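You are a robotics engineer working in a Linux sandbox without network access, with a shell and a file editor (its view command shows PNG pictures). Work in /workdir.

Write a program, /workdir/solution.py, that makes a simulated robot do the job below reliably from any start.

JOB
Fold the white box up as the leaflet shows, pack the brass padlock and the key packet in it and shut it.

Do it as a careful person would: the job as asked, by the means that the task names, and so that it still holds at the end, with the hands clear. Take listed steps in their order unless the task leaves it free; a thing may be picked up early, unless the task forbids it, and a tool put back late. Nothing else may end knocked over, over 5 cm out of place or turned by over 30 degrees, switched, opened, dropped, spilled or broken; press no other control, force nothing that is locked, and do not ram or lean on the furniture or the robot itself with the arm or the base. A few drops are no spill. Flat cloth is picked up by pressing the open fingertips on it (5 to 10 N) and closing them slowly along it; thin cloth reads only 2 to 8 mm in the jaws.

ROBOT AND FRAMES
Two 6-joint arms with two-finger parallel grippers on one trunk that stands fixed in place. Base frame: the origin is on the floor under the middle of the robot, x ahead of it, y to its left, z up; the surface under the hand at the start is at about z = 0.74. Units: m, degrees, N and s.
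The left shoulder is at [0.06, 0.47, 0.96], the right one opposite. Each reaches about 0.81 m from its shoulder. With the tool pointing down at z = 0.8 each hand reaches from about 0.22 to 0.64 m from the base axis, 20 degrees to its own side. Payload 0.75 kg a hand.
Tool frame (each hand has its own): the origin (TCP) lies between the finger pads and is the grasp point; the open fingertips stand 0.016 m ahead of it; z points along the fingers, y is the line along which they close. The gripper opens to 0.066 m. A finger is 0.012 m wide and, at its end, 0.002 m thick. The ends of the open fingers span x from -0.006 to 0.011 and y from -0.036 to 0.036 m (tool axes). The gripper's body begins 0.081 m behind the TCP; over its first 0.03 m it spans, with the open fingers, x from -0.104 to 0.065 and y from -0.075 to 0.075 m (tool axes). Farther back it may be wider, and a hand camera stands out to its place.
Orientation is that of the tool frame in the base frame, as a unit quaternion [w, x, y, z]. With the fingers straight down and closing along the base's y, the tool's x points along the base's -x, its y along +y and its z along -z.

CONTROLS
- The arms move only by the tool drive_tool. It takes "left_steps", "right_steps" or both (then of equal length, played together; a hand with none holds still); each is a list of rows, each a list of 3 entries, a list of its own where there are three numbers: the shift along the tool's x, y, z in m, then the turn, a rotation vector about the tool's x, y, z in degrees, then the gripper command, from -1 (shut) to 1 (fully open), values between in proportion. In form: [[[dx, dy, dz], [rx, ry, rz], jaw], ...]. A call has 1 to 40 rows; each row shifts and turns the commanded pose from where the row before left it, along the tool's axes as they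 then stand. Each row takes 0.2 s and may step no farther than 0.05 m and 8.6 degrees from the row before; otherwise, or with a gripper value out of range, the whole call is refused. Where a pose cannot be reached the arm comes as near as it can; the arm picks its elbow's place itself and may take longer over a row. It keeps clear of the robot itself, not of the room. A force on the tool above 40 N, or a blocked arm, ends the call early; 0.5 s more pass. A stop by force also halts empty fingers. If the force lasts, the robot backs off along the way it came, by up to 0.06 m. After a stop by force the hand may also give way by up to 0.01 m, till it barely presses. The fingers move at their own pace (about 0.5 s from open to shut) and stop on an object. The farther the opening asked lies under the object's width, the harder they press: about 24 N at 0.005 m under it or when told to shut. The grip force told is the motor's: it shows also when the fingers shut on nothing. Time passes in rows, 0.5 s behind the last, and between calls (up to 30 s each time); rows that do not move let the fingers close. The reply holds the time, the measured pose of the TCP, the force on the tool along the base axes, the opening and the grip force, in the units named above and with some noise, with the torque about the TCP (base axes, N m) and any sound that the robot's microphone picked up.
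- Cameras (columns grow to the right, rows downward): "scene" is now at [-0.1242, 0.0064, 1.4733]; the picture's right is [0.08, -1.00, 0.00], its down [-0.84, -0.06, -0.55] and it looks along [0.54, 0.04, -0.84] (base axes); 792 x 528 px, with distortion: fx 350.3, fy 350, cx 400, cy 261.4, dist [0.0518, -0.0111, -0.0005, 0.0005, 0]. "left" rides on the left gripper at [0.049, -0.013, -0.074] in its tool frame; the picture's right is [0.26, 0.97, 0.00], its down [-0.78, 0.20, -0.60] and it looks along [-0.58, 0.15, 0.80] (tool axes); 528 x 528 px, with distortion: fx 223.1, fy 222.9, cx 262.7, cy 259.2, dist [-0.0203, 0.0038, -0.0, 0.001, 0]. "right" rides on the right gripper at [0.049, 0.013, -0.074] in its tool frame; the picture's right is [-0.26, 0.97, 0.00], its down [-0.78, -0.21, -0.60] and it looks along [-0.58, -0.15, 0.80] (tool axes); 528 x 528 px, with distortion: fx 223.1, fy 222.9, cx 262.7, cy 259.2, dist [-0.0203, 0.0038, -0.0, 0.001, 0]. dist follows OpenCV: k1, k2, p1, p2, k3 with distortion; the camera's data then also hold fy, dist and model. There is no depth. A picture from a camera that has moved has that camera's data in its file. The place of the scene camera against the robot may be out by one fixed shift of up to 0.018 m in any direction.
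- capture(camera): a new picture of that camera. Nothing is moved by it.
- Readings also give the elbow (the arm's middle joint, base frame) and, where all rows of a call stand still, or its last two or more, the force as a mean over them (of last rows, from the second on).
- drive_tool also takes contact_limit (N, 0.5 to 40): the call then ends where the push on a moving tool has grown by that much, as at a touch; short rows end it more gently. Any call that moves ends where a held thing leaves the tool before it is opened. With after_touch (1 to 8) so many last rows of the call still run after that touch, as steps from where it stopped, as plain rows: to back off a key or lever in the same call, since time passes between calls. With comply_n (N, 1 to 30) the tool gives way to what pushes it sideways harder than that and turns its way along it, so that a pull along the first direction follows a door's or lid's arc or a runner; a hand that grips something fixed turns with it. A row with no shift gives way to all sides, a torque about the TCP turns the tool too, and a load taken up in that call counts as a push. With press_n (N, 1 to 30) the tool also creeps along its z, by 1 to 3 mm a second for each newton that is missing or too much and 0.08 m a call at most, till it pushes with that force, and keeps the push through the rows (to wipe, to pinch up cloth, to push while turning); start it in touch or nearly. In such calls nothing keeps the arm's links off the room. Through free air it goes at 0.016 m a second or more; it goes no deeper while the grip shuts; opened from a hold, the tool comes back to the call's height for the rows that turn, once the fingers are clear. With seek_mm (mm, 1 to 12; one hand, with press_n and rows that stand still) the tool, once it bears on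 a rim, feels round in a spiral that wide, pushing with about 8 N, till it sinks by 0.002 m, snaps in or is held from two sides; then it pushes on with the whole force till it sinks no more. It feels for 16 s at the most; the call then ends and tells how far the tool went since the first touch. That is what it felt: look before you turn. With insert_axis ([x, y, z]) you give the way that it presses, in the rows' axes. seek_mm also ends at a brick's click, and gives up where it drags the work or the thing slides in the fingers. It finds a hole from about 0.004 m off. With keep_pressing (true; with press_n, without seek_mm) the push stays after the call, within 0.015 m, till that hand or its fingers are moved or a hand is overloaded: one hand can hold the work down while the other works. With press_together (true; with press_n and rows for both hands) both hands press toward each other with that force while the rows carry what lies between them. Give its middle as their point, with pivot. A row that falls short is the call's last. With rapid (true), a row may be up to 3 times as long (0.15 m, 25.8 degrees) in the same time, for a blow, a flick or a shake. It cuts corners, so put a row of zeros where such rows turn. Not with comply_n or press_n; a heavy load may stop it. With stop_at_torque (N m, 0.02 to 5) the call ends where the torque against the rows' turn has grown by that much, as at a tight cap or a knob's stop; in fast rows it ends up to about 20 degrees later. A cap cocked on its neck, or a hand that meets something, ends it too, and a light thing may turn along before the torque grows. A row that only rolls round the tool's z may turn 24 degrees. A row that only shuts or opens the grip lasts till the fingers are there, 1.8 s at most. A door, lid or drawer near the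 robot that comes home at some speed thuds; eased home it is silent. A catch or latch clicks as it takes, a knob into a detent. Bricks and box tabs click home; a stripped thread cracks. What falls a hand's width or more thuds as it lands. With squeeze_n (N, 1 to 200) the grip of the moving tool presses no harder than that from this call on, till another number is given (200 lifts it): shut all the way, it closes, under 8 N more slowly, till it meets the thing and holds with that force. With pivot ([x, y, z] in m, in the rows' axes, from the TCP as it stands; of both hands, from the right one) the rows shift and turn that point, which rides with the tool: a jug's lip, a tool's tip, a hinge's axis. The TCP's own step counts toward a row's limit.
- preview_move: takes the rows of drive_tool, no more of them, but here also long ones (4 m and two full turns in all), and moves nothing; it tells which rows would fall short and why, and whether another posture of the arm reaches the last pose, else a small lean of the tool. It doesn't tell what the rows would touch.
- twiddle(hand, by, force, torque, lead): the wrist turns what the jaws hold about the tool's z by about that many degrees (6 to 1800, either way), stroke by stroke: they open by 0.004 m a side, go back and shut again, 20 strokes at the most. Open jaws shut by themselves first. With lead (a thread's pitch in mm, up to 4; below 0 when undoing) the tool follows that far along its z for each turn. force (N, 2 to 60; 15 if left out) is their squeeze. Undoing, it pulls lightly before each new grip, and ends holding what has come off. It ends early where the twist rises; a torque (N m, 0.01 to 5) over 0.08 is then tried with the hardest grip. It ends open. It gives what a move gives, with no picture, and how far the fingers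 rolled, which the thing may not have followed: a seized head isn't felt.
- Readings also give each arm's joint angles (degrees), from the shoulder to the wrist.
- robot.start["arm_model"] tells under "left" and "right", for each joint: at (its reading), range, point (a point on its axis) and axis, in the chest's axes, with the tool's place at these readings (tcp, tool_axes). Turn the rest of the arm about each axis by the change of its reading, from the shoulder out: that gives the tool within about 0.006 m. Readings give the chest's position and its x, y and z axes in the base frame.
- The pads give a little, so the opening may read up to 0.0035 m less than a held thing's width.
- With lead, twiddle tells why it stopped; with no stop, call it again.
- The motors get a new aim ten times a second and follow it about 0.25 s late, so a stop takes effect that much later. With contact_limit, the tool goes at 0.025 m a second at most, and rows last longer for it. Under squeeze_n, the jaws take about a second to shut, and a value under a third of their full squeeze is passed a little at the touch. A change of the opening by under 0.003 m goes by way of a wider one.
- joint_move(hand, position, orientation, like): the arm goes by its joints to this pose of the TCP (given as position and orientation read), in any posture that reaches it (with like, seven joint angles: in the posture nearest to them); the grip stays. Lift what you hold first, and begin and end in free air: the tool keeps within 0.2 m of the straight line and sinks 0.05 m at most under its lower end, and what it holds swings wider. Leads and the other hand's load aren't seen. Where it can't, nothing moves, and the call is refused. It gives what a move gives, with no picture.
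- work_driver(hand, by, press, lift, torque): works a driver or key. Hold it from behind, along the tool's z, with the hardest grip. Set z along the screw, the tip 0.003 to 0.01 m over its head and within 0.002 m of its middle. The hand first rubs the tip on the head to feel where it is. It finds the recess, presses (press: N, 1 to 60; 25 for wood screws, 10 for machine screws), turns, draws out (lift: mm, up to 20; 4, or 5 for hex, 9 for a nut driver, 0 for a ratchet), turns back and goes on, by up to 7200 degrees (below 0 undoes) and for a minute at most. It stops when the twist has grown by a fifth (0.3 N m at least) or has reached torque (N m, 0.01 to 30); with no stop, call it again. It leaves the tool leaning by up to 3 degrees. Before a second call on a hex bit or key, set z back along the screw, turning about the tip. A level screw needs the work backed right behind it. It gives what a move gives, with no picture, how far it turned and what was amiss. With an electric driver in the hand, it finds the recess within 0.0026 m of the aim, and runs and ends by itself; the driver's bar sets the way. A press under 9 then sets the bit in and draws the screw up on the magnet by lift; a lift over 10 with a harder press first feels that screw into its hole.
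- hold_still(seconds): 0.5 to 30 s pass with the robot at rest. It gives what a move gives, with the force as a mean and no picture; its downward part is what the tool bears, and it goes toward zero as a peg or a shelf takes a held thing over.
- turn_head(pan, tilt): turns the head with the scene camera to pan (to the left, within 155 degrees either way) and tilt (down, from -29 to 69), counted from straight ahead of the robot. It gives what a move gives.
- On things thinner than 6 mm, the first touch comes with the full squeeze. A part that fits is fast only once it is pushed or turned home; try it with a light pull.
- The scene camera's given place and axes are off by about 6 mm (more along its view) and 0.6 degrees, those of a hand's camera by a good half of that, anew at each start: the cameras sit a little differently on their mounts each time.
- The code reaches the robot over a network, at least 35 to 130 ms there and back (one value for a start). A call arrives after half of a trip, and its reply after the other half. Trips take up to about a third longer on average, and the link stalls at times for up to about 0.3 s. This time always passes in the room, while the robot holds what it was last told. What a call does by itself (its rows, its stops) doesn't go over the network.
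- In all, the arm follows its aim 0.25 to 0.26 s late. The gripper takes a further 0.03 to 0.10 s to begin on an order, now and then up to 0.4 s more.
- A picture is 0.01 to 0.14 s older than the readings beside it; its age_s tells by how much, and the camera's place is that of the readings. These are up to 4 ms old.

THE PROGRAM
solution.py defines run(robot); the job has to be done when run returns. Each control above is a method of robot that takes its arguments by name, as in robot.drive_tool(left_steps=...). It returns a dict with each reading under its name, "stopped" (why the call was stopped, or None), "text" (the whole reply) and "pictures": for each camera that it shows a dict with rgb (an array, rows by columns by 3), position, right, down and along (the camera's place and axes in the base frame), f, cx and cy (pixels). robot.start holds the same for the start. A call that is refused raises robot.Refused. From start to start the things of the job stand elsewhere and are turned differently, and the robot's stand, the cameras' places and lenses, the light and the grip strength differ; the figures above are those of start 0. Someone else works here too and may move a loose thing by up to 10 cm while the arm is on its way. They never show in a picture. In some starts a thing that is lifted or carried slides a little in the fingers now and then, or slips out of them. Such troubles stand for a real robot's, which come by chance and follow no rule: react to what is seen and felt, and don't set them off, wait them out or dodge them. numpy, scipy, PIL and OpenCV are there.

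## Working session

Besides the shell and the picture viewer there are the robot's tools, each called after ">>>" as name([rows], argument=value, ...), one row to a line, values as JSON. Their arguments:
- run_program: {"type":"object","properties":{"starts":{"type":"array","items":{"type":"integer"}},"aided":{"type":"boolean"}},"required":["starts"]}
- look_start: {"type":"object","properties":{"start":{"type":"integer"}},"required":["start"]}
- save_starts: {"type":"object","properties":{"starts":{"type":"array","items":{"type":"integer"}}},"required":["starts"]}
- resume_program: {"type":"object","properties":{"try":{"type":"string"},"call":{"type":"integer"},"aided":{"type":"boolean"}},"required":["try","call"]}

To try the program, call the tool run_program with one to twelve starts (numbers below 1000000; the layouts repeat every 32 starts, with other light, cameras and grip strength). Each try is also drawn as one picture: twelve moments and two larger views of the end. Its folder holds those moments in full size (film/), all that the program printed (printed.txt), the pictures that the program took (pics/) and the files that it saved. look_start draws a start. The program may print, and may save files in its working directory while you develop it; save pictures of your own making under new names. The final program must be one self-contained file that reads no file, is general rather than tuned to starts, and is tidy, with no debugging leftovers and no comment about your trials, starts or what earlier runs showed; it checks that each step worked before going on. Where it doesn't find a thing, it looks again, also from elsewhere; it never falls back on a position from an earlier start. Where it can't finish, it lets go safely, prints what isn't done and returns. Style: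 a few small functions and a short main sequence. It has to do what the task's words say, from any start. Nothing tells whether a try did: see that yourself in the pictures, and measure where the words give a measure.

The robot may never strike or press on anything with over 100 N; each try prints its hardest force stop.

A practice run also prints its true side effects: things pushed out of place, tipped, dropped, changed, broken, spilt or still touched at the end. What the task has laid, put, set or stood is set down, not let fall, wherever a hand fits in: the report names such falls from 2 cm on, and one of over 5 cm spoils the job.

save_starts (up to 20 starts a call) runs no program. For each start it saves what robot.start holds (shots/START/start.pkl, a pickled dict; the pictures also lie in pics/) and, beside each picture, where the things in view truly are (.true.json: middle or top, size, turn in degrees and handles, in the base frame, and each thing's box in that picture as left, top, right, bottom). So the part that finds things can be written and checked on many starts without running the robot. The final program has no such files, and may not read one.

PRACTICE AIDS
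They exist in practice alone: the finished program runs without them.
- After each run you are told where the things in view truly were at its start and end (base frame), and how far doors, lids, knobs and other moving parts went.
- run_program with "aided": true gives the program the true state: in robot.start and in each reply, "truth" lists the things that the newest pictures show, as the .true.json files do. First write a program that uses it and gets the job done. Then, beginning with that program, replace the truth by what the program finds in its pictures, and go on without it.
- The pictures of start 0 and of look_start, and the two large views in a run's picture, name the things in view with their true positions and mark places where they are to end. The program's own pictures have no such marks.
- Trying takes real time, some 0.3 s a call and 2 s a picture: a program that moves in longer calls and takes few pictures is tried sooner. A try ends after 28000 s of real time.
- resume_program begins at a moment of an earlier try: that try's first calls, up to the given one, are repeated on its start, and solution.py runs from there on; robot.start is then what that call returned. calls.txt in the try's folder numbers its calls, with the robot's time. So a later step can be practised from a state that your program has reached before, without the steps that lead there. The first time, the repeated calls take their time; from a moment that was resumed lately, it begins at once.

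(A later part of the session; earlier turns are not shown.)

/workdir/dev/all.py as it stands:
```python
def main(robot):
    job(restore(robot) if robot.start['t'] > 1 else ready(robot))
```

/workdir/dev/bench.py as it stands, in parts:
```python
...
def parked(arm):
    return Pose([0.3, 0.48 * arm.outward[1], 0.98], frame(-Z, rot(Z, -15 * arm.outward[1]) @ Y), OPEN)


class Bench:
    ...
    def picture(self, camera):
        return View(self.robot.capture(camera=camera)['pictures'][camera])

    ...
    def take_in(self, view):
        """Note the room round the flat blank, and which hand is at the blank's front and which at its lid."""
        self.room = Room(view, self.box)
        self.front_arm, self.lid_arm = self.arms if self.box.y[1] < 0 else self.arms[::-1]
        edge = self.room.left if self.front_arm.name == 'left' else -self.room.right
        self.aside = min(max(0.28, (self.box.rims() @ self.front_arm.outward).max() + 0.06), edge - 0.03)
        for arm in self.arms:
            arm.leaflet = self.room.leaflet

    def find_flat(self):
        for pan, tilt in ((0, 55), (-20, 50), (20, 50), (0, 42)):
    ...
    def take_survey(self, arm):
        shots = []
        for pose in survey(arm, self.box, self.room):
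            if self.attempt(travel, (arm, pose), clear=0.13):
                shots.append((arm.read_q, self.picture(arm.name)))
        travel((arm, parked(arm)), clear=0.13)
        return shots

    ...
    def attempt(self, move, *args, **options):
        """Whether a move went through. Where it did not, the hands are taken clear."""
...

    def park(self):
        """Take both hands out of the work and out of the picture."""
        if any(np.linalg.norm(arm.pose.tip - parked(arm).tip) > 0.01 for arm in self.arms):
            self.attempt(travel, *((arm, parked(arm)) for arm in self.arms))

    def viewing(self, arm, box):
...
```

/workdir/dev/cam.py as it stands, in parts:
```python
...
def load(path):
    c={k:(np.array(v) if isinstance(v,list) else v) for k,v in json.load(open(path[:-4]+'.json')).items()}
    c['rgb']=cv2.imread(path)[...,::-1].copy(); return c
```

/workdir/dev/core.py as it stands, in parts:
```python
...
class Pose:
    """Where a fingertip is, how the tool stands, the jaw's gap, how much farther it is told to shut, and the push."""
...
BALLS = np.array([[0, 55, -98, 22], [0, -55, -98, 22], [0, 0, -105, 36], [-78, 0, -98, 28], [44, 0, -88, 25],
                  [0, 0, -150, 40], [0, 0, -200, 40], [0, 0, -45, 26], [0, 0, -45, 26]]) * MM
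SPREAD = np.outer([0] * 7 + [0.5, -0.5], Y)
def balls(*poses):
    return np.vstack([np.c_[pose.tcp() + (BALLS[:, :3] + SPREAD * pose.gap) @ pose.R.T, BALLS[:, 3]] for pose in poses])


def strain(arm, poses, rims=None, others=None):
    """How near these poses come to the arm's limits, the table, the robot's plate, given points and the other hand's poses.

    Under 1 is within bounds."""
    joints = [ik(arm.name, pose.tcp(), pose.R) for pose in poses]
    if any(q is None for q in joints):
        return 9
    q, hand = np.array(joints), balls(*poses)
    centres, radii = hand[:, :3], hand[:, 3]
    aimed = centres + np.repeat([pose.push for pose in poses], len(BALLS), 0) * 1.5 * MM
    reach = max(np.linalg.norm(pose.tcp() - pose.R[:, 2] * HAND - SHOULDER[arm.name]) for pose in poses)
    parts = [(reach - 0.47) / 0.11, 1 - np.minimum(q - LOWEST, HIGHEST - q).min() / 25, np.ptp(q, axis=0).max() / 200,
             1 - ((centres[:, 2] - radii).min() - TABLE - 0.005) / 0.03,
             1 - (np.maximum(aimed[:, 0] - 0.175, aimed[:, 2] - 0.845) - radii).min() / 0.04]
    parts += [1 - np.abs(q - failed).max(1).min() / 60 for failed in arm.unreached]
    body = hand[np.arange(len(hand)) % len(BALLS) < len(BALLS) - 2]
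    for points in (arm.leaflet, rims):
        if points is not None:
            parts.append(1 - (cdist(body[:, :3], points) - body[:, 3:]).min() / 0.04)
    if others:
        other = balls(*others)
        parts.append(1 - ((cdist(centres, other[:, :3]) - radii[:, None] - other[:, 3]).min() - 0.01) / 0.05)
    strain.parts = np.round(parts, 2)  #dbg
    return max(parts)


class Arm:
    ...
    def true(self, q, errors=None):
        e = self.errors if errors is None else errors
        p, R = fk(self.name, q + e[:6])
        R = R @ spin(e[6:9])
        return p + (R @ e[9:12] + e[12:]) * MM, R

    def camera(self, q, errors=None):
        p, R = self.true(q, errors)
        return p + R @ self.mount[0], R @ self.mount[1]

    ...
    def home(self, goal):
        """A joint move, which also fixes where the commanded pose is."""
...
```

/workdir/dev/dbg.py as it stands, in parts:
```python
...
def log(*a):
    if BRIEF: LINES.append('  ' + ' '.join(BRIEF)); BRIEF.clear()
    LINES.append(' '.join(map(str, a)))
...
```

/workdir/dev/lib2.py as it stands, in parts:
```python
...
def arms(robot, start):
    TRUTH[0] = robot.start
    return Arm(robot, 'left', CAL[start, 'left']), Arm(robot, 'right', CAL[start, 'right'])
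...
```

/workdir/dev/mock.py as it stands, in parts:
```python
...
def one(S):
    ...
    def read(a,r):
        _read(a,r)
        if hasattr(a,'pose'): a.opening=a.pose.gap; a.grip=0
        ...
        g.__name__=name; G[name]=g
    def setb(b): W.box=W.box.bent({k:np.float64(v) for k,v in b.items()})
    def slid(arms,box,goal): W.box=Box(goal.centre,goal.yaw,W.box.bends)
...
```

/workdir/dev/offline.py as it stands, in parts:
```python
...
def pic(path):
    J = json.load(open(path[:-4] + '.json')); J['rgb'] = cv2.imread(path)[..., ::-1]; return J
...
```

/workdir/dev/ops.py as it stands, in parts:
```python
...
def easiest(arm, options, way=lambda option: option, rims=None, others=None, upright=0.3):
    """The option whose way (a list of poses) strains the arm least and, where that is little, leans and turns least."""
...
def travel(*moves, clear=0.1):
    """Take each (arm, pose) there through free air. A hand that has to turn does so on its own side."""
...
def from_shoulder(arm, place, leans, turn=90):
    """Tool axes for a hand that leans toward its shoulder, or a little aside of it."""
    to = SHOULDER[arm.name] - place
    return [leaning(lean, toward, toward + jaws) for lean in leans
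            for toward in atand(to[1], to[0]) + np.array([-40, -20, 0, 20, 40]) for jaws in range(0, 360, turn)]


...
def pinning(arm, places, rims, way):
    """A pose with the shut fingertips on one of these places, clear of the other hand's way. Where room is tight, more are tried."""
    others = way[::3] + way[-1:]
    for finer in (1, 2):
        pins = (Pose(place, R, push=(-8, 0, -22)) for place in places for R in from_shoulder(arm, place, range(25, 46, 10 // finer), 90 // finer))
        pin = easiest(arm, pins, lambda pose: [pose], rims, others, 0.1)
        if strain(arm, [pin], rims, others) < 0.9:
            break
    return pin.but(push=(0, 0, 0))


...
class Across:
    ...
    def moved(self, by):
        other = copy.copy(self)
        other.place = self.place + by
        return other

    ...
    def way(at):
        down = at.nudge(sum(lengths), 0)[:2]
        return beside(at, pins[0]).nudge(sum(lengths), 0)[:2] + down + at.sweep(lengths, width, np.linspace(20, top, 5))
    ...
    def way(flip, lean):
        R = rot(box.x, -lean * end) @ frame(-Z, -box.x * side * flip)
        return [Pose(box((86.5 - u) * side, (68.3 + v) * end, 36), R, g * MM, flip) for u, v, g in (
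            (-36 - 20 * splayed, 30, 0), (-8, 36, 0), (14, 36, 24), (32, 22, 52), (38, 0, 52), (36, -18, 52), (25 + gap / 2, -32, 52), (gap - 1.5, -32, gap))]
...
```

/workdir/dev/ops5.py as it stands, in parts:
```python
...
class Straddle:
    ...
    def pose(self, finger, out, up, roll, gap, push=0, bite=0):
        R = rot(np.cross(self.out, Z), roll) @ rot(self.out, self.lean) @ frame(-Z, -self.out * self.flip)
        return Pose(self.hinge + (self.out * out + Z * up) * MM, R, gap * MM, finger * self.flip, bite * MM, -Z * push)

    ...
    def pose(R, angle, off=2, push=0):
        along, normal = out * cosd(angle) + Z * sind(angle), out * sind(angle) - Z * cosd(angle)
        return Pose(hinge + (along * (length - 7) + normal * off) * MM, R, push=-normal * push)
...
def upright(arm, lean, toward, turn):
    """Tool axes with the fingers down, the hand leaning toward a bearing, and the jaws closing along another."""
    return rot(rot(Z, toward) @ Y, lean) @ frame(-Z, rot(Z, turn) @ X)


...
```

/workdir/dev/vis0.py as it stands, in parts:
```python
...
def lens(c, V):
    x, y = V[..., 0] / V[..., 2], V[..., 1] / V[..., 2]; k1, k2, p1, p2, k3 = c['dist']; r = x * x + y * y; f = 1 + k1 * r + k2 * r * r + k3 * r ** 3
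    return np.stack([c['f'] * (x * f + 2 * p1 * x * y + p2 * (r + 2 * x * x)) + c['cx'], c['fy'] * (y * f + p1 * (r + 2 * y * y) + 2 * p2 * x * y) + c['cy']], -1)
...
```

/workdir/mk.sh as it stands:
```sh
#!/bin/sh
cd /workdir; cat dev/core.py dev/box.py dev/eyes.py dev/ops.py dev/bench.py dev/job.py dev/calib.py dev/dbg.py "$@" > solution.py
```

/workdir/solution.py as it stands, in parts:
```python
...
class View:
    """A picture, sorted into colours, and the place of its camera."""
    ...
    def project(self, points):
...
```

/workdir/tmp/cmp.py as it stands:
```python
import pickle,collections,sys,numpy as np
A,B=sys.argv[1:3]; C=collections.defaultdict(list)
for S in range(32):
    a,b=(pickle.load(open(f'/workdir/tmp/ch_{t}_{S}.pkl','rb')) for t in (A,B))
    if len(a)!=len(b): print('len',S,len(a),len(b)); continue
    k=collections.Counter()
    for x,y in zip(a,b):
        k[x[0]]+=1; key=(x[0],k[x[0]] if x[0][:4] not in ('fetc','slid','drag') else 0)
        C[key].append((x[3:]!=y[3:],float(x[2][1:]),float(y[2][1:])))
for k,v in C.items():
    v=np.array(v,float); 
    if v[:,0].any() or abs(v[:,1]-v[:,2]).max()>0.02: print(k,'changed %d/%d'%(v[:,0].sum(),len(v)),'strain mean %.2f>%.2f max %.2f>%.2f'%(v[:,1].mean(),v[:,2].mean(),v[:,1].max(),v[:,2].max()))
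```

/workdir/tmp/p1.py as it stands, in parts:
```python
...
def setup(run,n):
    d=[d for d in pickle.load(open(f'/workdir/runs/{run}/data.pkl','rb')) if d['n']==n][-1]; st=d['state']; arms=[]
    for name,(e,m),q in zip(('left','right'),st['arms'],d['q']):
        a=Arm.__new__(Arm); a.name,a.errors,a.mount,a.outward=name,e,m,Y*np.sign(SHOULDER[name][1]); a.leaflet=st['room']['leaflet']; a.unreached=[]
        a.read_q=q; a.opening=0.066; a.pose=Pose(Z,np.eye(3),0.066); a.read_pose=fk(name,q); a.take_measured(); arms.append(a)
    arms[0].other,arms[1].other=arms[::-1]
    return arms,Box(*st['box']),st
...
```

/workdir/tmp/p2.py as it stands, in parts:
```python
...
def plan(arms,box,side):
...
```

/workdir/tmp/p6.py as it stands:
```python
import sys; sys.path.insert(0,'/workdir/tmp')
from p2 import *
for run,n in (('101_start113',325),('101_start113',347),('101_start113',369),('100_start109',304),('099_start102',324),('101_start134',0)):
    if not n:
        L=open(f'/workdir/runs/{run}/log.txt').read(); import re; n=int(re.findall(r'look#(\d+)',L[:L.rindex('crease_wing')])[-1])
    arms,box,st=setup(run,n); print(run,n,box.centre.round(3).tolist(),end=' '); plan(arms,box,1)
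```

```bash
cd /workdir && cat > tmp/p7.py <<'E'
import sys; sys.path.insert(0,'/workdir/dev')
from offline import *
run='101_start113'
D=[d for d in pickle.load(open(f'/workdir/runs/{run}/data.pkl','rb')) if d['tag']=='look']
fs=sorted(glob.glob(f'/workdir/runs/{run}/pics/*.png'))
trip=[fs[i:i+3] for i in range(3,len(fs)-2) if [f.split('_')[-1] for f in fs[i:i+3]]==['scene.png','left.png','right.png'] and int(fs[i+2].split('/')[-1][:3])-int(fs[i].split('/')[-1][:3])==2]
trip=trip[-len(D):]; d,t=D[2],trip[2]; st=d['state']; arms=[]
for name,(e,m),q in zip(('left','right'),st['arms'],d['q']):
    a=Arm.__new__(Arm); a.name,a.errors,a.mount=name,e,m; a.q=q; arms.append(a)
outs=[]
for k,f in enumerate(t):
    v=View(pic(f)).moved(*(st['rest']['head'] if k==0 else arms[k-1].camera(arms[k-1].q))); S=4 if k==0 else 2
    im=cv2.resize(np.uint8(255*(cv2.imread(f)/255)**0.5),None,fx=S,fy=S,interpolation=cv2.INTER_CUBIC); C=[]
    for a in arms:
        if k and a is arms[k-1]: continue
        p,R=a.true(a.q); c=p+(BALLS[:,:3]+SPREAD*0.066)@R.T; px=(v.project(c)+.5)*S; C.append(px)
        for i,(u,r,cc) in enumerate(zip(px,BALLS[:,3],c)):
            cv2.circle(im,tuple(np.int32(u)),int(S*v.lens['f']*r/((cc-v.place)@v.axes[:,2])),(0,0,255) if i==4 else (0,255,0),1)
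    C=np.vstack(C); lo=np.maximum(C.min(0)-110,0).astype(int); hi=(C.max(0)+110).astype(int); outs.append(im[lo[1]:hi[1],lo[0]:hi[0]])
print([o.shape for o in outs])
W=max(outs[0].shape[1],sum(o.shape[1] for o in outs[1:])); H=outs[0].shape[0]+max(o.shape[0] for o in outs[1:]); M=np.zeros((H,W,3),np.uint8)
M[:outs[0].shape[0],:outs[0].shape[1]]=outs[0]; x=0
for o in outs[1:]: M[outs[0].shape[0]:outs[0].shape[0]+o.shape[0],x:x+o.shape[1]]=o; x+=o.shape[1]
cv2.imwrite('/workdir/tmp/a.png',M)
E
python3 tmp/p7.py
```

```text
[(541, 1229, 3), (448, 395, 3), (451, 398, 3)]
```

View /workdir/tmp/a.png

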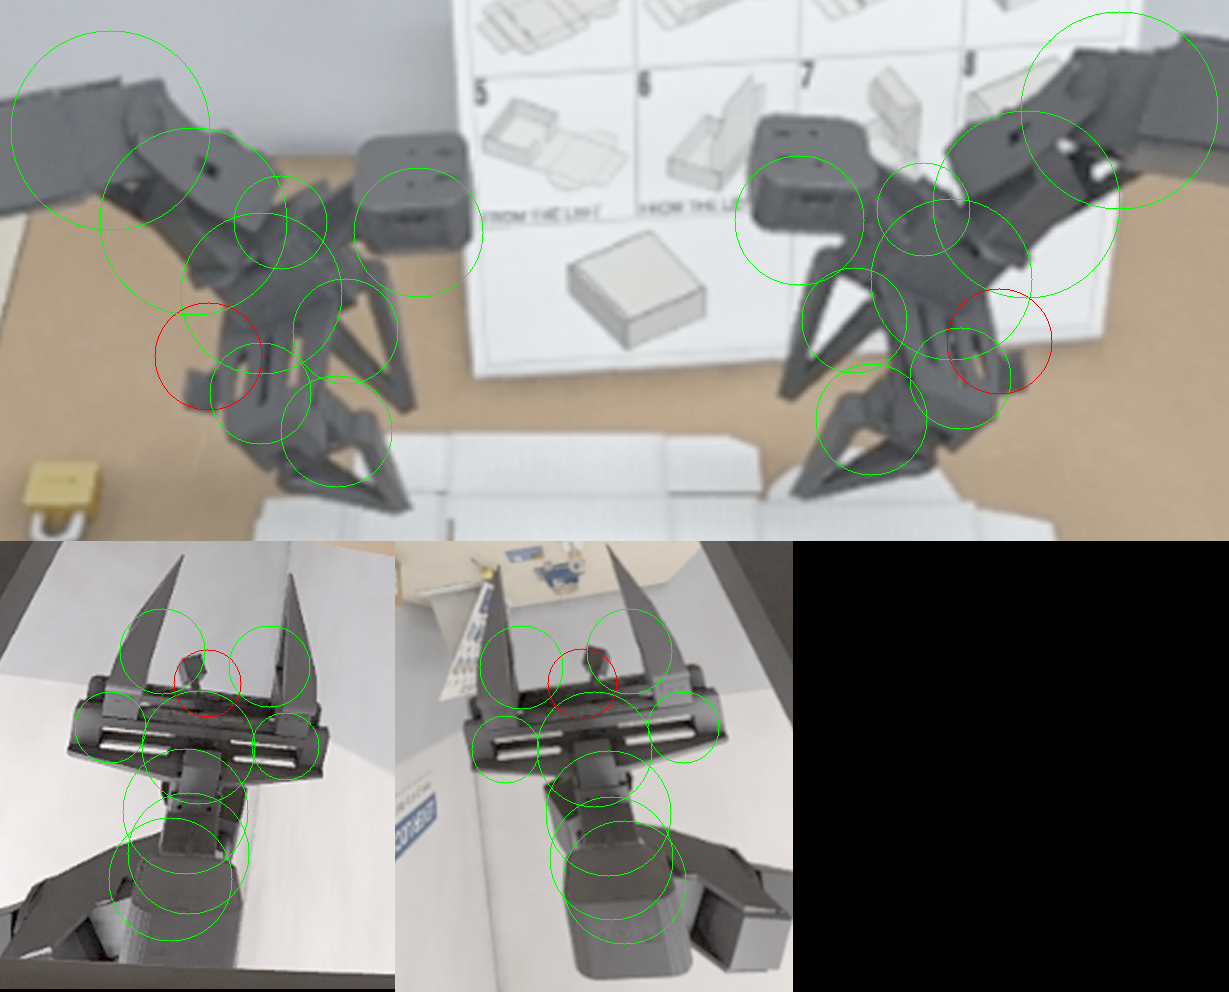

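```bash
cd /workdir && python3 - <<'E'
import sys; sys.path.insert(0,'/workdir/dev'); from sub import sub
sub('core.py',"other[:, 3]).min() - 0.01) / 0.05)","other[:, 3]).min() - 0.022) / 0.05)")
E
./mk.sh dev/all.py; TAG=d OMP_NUM_THREADS=1 python3 dev/mock.py | cut -c1-400 | grep -v "ok t[0-9]* *$"; sed -i 's/    if len(a)!=len(b): print.*/    a,b=([x for i,x in enumerate(c) if not (x[0].startswith(("crease","raise_s","ease")) and i+1<len(c) and c[i+1][:2]==x[:2])] for c in (a,b))\n&/' tmp/cmp.py; python3 tmp/cmp.py c d; python3 tmp/p6.py
```

```text
 1 ok t676 fold_earNf l plate 4; roll_front l reach -6; after roll_front l reach -9 
 6 ok t697 survey l joint5 -0; raise_sideF r reach -13; raise_sideF r joint2 -0; fold_earFb l reach -2; after fold_earFb l reach -2; roll_front l reach -21; after roll_front l reach -25 
10 ok t716 fold_earFf r leaflet 2 
12 ok t676 raise_sideF r leaflet 4 
17 ok t697 rake l leaflet -12; rake l reach -3 
18 ok t679 survey r plate 1 
19 ok t678 fetchdl l joint5 -9 
26 ok t666 raise_sideN r joint6 -5; after raise_sideN r joint6 -5 
28 ok t677 raise_sideN l reach -4 
('raise_sideN', 1) changed 5/32 strain mean 0.67>0.77 max 1.04>1.04
('raise_sideN', 2) changed 26/32 strain mean 0.51>0.50 max 0.81>0.82
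('raise_sideF', 1) changed 9/32 strain mean 0.72>0.76 max 1.07>1.07
('raise_sideF', 2) changed 27/32 strain mean 0.42>0.44 max 0.51>0.52
('fold_earNb', 1) changed 30/32 strain mean 0.69>0.72 max 0.85>1.09
('fold_earNb', 2) changed 30/32 strain mean 0.59>0.57 max 0.62>0.62
('fold_earNf', 1) changed 2/32 strain mean 0.84>1.06 max 0.91>1.09
('fold_earNf', 2) changed 32/32 strain mean 0.55>0.52 max 0.59>0.59
('fold_earFb', 1) changed 0/32 strain mean 0.83>1.06 max 0.85>1.09
('fold_earFb', 2) changed 31/32 strain mean 0.66>0.62 max 0.99>0.99
('fold_earFf', 1) changed 1/32 strain mean 0.55>0.59 max 0.94>1.09
('fold_earFf', 2) changed 31/32 strain mean 0.53>0.37 max 0.70>0.70
('roll_front', 1) changed 4/32 strain mean 0.84>0.98 max 1.02>1.11
('roll_front', 2) changed 2/32 strain mean 0.51>0.52 max 0.52>0.61
('roll_front', 3) changed 32/32 strain mean 0.47>0.49 max 0.47>0.49
('roll_front', 4) changed 2/32 strain mean 0.70>0.91 max 0.93>0.93
('ease_flap', 1) changed 30/32 strain mean 0.49>0.45 max 0.52>0.60
('ease_flap', 2) changed 32/32 strain mean 0.59>0.62 max 0.67>0.86
('crease_wingF', 1) changed 10/32 strain mean 0.65>0.70 max 0.75>0.73
('crease_wingF', 2) changed 6/32 strain mean 0.54>0.56 max 0.77>0.66
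('crease_wingN', 1) changed 21/32 strain mean 0.66>0.71 max 0.72>0.72
('crease_wingN', 2) changed 21/32 strain mean 0.71>0.72 max 0.88>0.88
('shut_lid', 2) changed 0/32 strain mean 0.33>0.35 max 0.33>0.35
101_start113 325 [0.466, 0.116, 0.74] ['r0.72', 'l0.88'] flip 1 z [0.02, 0.64, -0.77] x [0.02, 0.77, 0.64] pin z [0.18, -0.54, -0.82] pin x [0.95, 0.32, -0.0]
     29(7,3) 31(4,3) 27(4,3) 66(7,3) 65(8,3) 59(4,0)
101_start113 347 [0.465, 0.114, 0.74] ['r0.72', 'l0.88'] flip 1 z [0.02, 0.64, -0.77] x [0.03, 0.77, 0.64] pin z [0.18, -0.54, -0.82] pin x [0.95, 0.32, 0.0]
     29(7,3) 31(4,3) 27(4,3) 66(7,3) 65(8,3) 59(4,0)
101_start113 369 [0.467, 0.114, 0.74] ['r0.72', 'l0.89'] flip 1 z [0.03, 0.64, -0.77] x [0.03, 0.77, 0.64] pin z [0.18, -0.54, -0.82] pin x [0.95, 0.32, 0.0]
     28(7,3) 30(4,3) 26(4,3) 65(7,3) 64(8,3) 59(4,0)
100_start109 304 [0.459, 0.12, 0.74] ['r0.72', 'l0.83'] flip 1 z [0.01, 0.64, -0.77] x [0.01, 0.77, 0.64] pin z [0.18, -0.54, -0.82] pin x [0.95, 0.32, -0.0]
     30(7,3) 32(4,3) 28(4,3) 67(7,3) 67(8,3) 59(4,0)
099_start102 324 [0.506, 0.12, 0.74] ['l1.00[ 0.9  0.8  0.   0.5 -5.2 -3.1  1.   0.4]', 'l0.84'] flip 1 z [0.02, 0.64, -0.77] x [0.02, 0.77, 0.64] pin z [0.47, -0.53, -0.71] pin x [-0.86, -0.09, -0.5]
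     39(7,1) 46(7,4) 43(4,1) 61(7,1) 54(7,1) 46(4,1)
101_start134 305 [0.505, 0.12, 0.74] ['l1.04[ 0.9  0.9  0.   0.5 -5.2 -3.1  1.   0.5]', 'l0.84'] flip 1 z [0.01, 0.64, -0.77] x [0.02, 0.77, 0.64] pin z [0.47, -0.53, -0.71] pin x [-0.86, -0.09, -0.5]
     39(7,1) 47(7,4) 44(4,1) 62(7,1) 54(7,1) 46(4,1)
```

```bash
cd /workdir && python3 - <<'E'
import sys; sys.path.insert(0,'/workdir/dev'); from sub import sub
sub('core.py','''        other = balls(*others)
        parts.append(1 - ((cdist(centres, other[:, :3]) - radii[:, None] - other[:, 3]).min() - 0.022) / 0.05)
''','''        parts.append(1 - (apart(hand, balls(*others)) - 0.01) / 0.05)
''')
sub('core.py','''def strain(arm''','''def apart(one, other):
    """The least room between two sets of balls."""
    return (cdist(one[:, :3], other[:, :3]) - one[:, 3:] - other[:, 3]).min()


def strain(arm''')
sub('ops.py','''    others = way[::3] + way[-1:]
    for finer in (1, 2):
        pins = (Pose(place, R, push=(-8, 0, -22)) for place in places for R in from_shoulder(arm, place, range(25, 46, 10 // finer), 90 // finer))
        pin = easiest(arm, pins, lambda pose: [pose], rims, others, 0.1)
        if strain(arm, [pin], rims, others) < 0.9:
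''','''    others, taken = way[::3] + way[-1:], balls(*way)
    for finer in (1, 2):
        pins = [Pose(place, R, push=(-8, 0, -22)) for place in places for R in from_shoulder(arm, place, range(25, 46, 10 // finer), 90 // finer)]
        pin = easiest(arm, [pin for pin in pins if apart(balls(pin), taken) > 0.027] or pins, lambda pose: [pose], rims, others, 0.1)
        if strain(arm, [pin], rims, others) < 0.85:
''')
E
./mk.sh dev/all.py; TAG=d OMP_NUM_THREADS=1 python3 dev/mock.py | cut -c1-400 | grep -v "ok t[0-9]* *$"; python3 tmp/cmp.py c d; python3 tmp/p6.py
```

```text
 1 ok t667 fold_earNf l plate 4 
 3 ok t717 crease_wingN r reach 3 
 6 ok t696 survey l joint5 -0; raise_sideF r reach -13; raise_sideF r joint2 -0; fold_earFb l reach -2; after fold_earFb l reach -2; roll_front l reach 1; after roll_front l reach -3 
10 ok t714 fold_earFf r leaflet 2; crease_wingF r joint6 -9; after crease_wingF r joint6 -9 
12 ok t664 raise_sideF r leaflet 2 
17 ok t697 rake l leaflet -12; rake l reach -3 
18 ok t678 survey r plate 1 
19 ok t672 fetchdl l joint5 -9 
28 ok t676 raise_sideN l reach -4 
('ease_flap', 2) changed 2/32 strain mean 0.59>0.59 max 0.67>0.73
('crease_wingF', 2) changed 1/32 strain mean 0.54>0.55 max 0.77>0.79
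('crease_wingN', 2) changed 1/32 strain mean 0.71>0.71 max 0.88>0.97
101_start113 325 [0.466, 0.116, 0.74] ['l0.88', 'l0.73'] flip 1 z [0.02, 0.64, -0.77] x [0.02, 0.77, 0.64] pin z [0.4, -0.5, -0.77] pin x [-0.89, -0.02, -0.45]
     41(7,1) 48(7,4) 46(7,1) 60(7,1) 50(7,1) 40(4,1)
101_start113 347 [0.465, 0.114, 0.74] ['l0.88', 'l0.73'] flip 1 z [0.02, 0.64, -0.77] x [0.03, 0.77, 0.64] pin z [0.4, -0.5, -0.77] pin x [-0.89, -0.01, -0.45]
     41(7,1) 48(7,4) 46(7,1) 60(7,1) 50(7,1) 40(4,1)
101_start113 369 [0.467, 0.114, 0.74] ['l0.92[ 0.9  0.7  0.   0.3 -4.4 -2.   0.7  0.5]', 'l0.89'] flip -1 z [0.03, 0.64, -0.77] x [-0.03, -0.77, -0.64] pin z [0.2, -0.61, -0.77] pin x [-0.84, 0.3, -0.45]
     48(8,1) 56(8,1) 51(3,1) 65(8,1) 53(8,1) 34(3,1)
100_start109 304 [0.459, 0.12, 0.74] ['r0.72', 'l0.82'] flip 1 z [0.01, 0.64, -0.77] x [0.01, 0.77, 0.64] pin z [0.18, -0.54, -0.82] pin x [0.95, 0.32, -0.0]
     30(7,3) 32(4,3) 28(4,3) 67(7,3) 67(8,3) 59(4,0)
099_start102 324 [0.506, 0.12, 0.74] ['l1.00[ 0.9  0.8  0.   0.5 -5.2 -3.1  1.   0.3]', 'l0.99[ 1.   0.9  0.   0.4 -5.3 -3.1  0.9  0.4]'] flip 1 z [0.01, 0.5, -0.87] x [0.02, 0.87, 0.5] pin z [0.23, -0.6, -0.77] pin x [-0.93, -0.37, -0.0]
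     40(7,4) 42(7,4) 39(7,4) 73(7,4) 69(7,1) 54(4,1)
101_start134 305 [0.505, 0.12, 0.74] ['l1.04[ 0.9  0.9  0.   0.5 -5.2 -3.1  1.   0.4]', 'l0.84'] flip 1 z [0.01, 0.5, -0.87] x [0.02, 0.87, 0.5] pin z [0.47, -0.53, -0.71] pin x [-0.86, -0.09, -0.5]
     30(7,1) 38(0,1) 34(4,1) 52(7,1) 39(4,1) 27(4,1)
```

```bash
cd /workdir && python3 -c "
import pickle
for S in (3,10):
  for t in 'cd': print(S,t,*[c for c in pickle.load(open(f'/workdir/tmp/ch_{t}_{S}.pkl','rb')) if c[0][:6] in ('crease','ease_f')],sep='\n   ')"; cat > tmp/p8.py <<'E'
import sys; sys.path.insert(0,'/workdir/tmp')
from p2 import *
import re
for run in ('100_start99','099_start99','098_start42'):
    L=open(f'/workdir/runs/{run}/log.txt').read().split('\n')
    for i,l in enumerate(L):
        if l.startswith('crease_wing'):
            side=int(l.split(',')[1][:-1]); n=int(re.findall(r'look#(\d+)','\n'.join(L[:i]))[-1])
            arms,box,st=setup(run,n); print(run,n,box.centre[:2].round(3).tolist(),'NF'[int(box.x[0]*side>0)],end=' '); plan(arms,box,side)
E
python3 tmp/p8.py
```

```text
3
   c
   ('ease_flap', 'l', 'l0.13', [0.0, -0.1, -0.99], [1.0, 0.0, 0.0])
   ('ease_flap', 'r', 'r0.67', [-0.08, 0.57, -0.82], [-0.11, 0.81, 0.57])
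   ('crease_wingF', 'l', 'l0.52', [-0.08, -0.64, -0.76], [-0.07, 0.77, -0.64])
   ('crease_wingF', 'r', 'r0.51', [0.54, 0.2, -0.82], [0.77, 0.28, 0.57])
   ('crease_wingN', 'l', 'l0.59', [0.1, -0.34, -0.93], [-0.04, -0.94, 0.34])
   ('crease_wingN', 'r', 'r0.88', [0.19, 0.54, -0.82], [-0.95, 0.32, -0.0])
3
   d
   ('ease_flap', 'l', 'l0.13', [0.0, -0.1, -0.99], [1.0, 0.0, 0.0])
   ('ease_flap', 'r', 'r0.86', [-0.1, 0.7, -0.71], [-0.99, -0.15, -0.0])
   ('ease_flap', 'r', 'r0.72', [-0.07, 0.5, -0.87], [0.62, 0.7, 0.35])
   ('crease_wingF', 'l', 'l0.52', [-0.08, -0.64, -0.76], [-0.07, 0.77, -0.64])
   ('crease_wingF', 'r', 'r0.51', [0.54, 0.2, -0.82], [0.77, 0.28, 0.57])
   ('crease_wingN', 'l', 'l0.59', [0.1, -0.34, -0.93], [-0.04, -0.94, 0.34])
   ('crease_wingN', 'r', 'r0.97', [-0.01, 0.71, -0.71], [-1.0, -0.02, 0.0])
   ('crease_wingN', 'r', 'r0.97', [-0.01, 0.71, -0.71], [-1.0, -0.02, 0.0])
10
   c
   ('ease_flap', 'l', 'l0.11', [0.0, -0.1, -0.99], [1.0, 0.0, 0.0])
   ('ease_flap', 'r', 'r0.67', [-0.08, 0.57, -0.82], [-0.12, 0.81, 0.57])
   ('crease_wingF', 'l', 'l0.45', [-0.09, -0.5, -0.86], [-0.05, 0.87, -0.5])
   ('crease_wingF', 'r', 'r0.77', [0.07, 0.57, -0.82], [0.1, 0.81, 0.57])
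   ('crease_wingN', 'l', 'l0.66', [0.1, -0.17, -0.98], [-0.02, -0.98, 0.17])
   ('crease_wingN', 'r', 'r0.78', [-0.06, 0.7, -0.71], [-1.0, -0.09, 0.0])
10
   d
   ('ease_flap', 'l', 'l0.11', [0.0, -0.1, -0.99], [1.0, 0.0, 0.0])
   ('ease_flap', 'r', 'r0.85', [-0.11, 0.7, -0.71], [-0.99, -0.15, 0.0])
   ('ease_flap', 'r', 'r0.73', [-0.07, 0.49, -0.87], [0.61, 0.71, 0.35])
   ('crease_wingF', 'l', 'l0.45', [-0.09, -0.5, -0.86], [-0.05, 0.87, -0.5])
   ('crease_wingF', 'r', 'r0.79', [0.09, 0.7, -0.71], [0.99, -0.13, 0.0])
   ('crease_wingN', 'l', 'l0.66', [0.1, -0.17, -0.98], [-0.02, -0.98, 0.17])
   ('crease_wingN', 'r', 'r0.78', [-0.06, 0.7, -0.71], [-1.0, -0.09, 0.0])
100_start99 313 [0.387, -0.119] F ['l0.51', 'r0.51'] flip -1 z [0.0, -0.64, -0.77] x [-0.0, 0.77, -0.64] pin z [0.54, 0.2, -0.82] pin x [0.77, 0.28, 0.57]
     86(1,4) 86(1,4) 79(1,4) 91(8,4) 62(8,4) 52(8,4)
100_start99 341 [0.459, -0.122] N ['r0.93[ 0.9  0.9  0.   0.5 -4.8 -1.4  0.8  0.4]', 'r0.93[ 0.9  0.9  0.   0.5 -4.8 -1.4  0.8  0.4]'] flip -1 z [0.0, -0.34, -0.94] x [0.01, -0.94, 0.34] pin z [-0.02, 0.71, -0.71] pin x [-1.0, -0.02, 0.0]
     68(8,4) 68(8,4) 63(8,4) 96(8,7) 74(8,0) 54(4,0)
098_start42 337 [0.351, -0.119] F ['l0.44', 'r0.81'] flip -1 z [-0.0, -0.5, -0.87] x [0.01, 0.87, -0.5] pin z [0.08, 0.7, -0.71] pin x [-0.99, 0.12, -0.0]
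     69(8,3) 66(3,3) 61(3,3) 96(8,7) 76(8,0) 49(3,0)
098_start42 364 [0.4, -0.122] N ['l0.66', 'r0.82'] flip -1 z [-0.0, -0.17, -0.98] x [-0.0, -0.98, 0.17] pin z [-0.06, 0.7, -0.71] pin x [-1.0, -0.09, -0.0]
     65(8,4) 65(8,4) 60(8,4) 90(1,0) 66(8,0) 40(4,0)
```

```bash
cd /workdir && python3 - <<'E'
import sys; sys.path.insert(0,'/workdir/dev'); from sub import sub
sub('ops.py','''others, taken = way[::3] + way[-1:], balls(*way)''','''others, taken = way[::3] + way[-1:], balls(*way[:4])''')
E
./mk.sh dev/all.py; TAG=d OMP_NUM_THREADS=1 python3 dev/mock.py | cut -c1-400 | grep -v "ok t[0-9]* *$"; python3 tmp/cmp.py c d; python3 tmp/p6.py | cut -c1-200; python3 -c "
import pickle
for S in range(32):
  c=[c for c in pickle.load(open(f'/workdir/tmp/ch_d_{S}.pkl','rb')) if c[0] in ('crease_wingN',)]
  if len(c)>2: print(S,*c[1:])"
```

```text
 1 ok t667 fold_earNf l plate 4 
 6 ok t696 survey l joint5 -0; raise_sideF r reach -13; raise_sideF r joint2 -0; fold_earFb l reach -2; after fold_earFb l reach -2; roll_front l reach 1; after roll_front l reach -3 
10 ok t716 fold_earFf r leaflet 2 
12 ok t664 raise_sideF r leaflet 2 
17 ok t697 rake l leaflet -12; rake l reach -3 
18 ok t678 survey r plate 1 
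19 ok t672 fetchdl l joint5 -9 
28 ok t676 raise_sideN l reach -4 
('crease_wingN', 2) changed 1/32 strain mean 0.71>0.71 max 0.88>0.87
101_start113 325 [0.466, 0.116, 0.74] ['l0.88', 'l0.73'] flip 1 z [0.02, 0.64, -0.77] x [0.02, 0.77, 0.64] pin z [0.4, -0.5, -0.77] pin x [-0.89, -0.02, -0.45]
     41(7,1) 48(7,4) 46(7,1) 60(7,1) 50(7,1) 40(4,1)
101_start113 347 [0.465, 0.114, 0.74] ['l0.88', 'l0.73'] flip 1 z [0.02, 0.64, -0.77] x [0.03, 0.77, 0.64] pin z [0.4, -0.5, -0.77] pin x [-0.89, -0.01, -0.45]
     41(7,1) 48(7,4) 46(7,1) 60(7,1) 50(7,1) 40(4,1)
101_start113 369 [0.467, 0.114, 0.74] ['l0.92[ 0.9  0.7  0.   0.3 -4.4 -2.   0.7  0.5]', 'l0.73'] flip -1 z [0.03, 0.64, -0.77] x [-0.03, -0.77, -0.64] pin z [0.4, -0.5, -0.77] pin x [-0.89, -0.01, -0
     35(8,1) 41(8,4) 39(8,4) 53(8,1) 42(8,1) 24(3,1)
100_start109 304 [0.459, 0.12, 0.74] ['r0.72', 'l0.82'] flip 1 z [0.01, 0.64, -0.77] x [0.01, 0.77, 0.64] pin z [0.18, -0.54, -0.82] pin x [0.95, 0.32, -0.0]
     30(7,3) 32(4,3) 28(4,3) 67(7,3) 67(8,3) 59(4,0)
099_start102 324 [0.506, 0.12, 0.74] ['l1.00[ 0.9  0.8  0.   0.5 -5.2 -3.1  1.   0.3]', 'l0.84'] flip 1 z [0.01, 0.5, -0.87] x [0.02, 0.87, 0.5] pin z [0.47, -0.53, -0.71] pin x [-0.86, -0.09, -0.5]
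     30(7,1) 37(0,1) 34(4,1) 51(7,1) 39(4,1) 27(4,1)
101_start134 305 [0.505, 0.12, 0.74] ['l1.04[ 0.9  0.9  0.   0.5 -5.2 -3.1  1.   0.4]', 'l0.84'] flip 1 z [0.01, 0.5, -0.87] x [0.02, 0.87, 0.5] pin z [0.47, -0.53, -0.71] pin x [-0.86, -0.09, -0.5]
     30(7,1) 38(0,1) 34(4,1) 52(7,1) 39(4,1) 27(4,1)
3 ('crease_wingN', 'r', 'r0.88', [0.19, 0.54, -0.82], [-0.95, 0.32, -0.0]) ('crease_wingN', 'r', 'r0.87', [0.2, 0.61, -0.77], [-0.84, -0.29, -0.45])
6 ('crease_wingN', 'l', 'l0.99', [0.26, -0.66, -0.71], [0.93, 0.37, 0.0]) ('crease_wingN', 'l', 'l0.84', [0.47, -0.53, -0.71], [-0.86, -0.09, -0.5])
```

```bash
cd /workdir && python3 - <<'E'
import sys; sys.path.insert(0,'/workdir/dev'); from sub import sub
sub('bench.py','''        travel((arm, parked(arm)), clear=0.13)
        return shots''','''        self.park(clear=0.13)
        return shots''')
sub('bench.py','''        for arm in self.arms:
            arm.home(parked(arm))
        for _ in range(3):''','''        for arm in self.arms:
            self.attempt(arm.home, parked(arm))
        self.park()
        for _ in range(3):''')
sub('bench.py','''    def park(self):
        """Take both hands out of the work and out of the picture."""
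        if any(np.linalg.norm(arm.pose.tip - parked(arm).tip) > 0.01 for arm in self.arms):
            self.attempt(travel, *((arm, parked(arm)) for arm in self.arms))
''','''    def park(self, clear=0.1):
        """Take both hands out of the work and out of the picture."""
        for _ in range(3):
            moves = [(arm, parked(arm)) for arm in self.arms if np.linalg.norm(arm.pose.tip - parked(arm).tip) > 0.02]
            if not moves or self.attempt(travel, *moves, clear=clear):
                return
''')
E
./mk.sh dev/all.py; OMP_NUM_THREADS=1 python3 dev/mock.py 0 3 17 20 | cut -c1-200; grep -h "^ready" runs/10[01]_*/log.txt | cut -c1-110 | sed 's/np.float64//g' | head -4
```

```text
 0 ok t671  
 3 ok t714  
17 ok t697 rake l leaflet -12; rake l reach -3 
20 ok t654  
ready [(10, (2.2)), (10, (3.6))] t98 box 353 -215 170  [9.2 4.9] room 245 575 250
ready [(10, (1.6)), (10, (3.7))] t89 box 397 -213 168  [-2.7  5.1] room 250 610 250
ready [(10, (8.1)), (10, (2.6))] t97 box 375 -117 193  [-1.6  0.3] room 230 570 295
ready [(10, (13.5)), (10, (2.2))] t84 box 446 -94 198  [-3.2 -1. ] room 300 675 340
```

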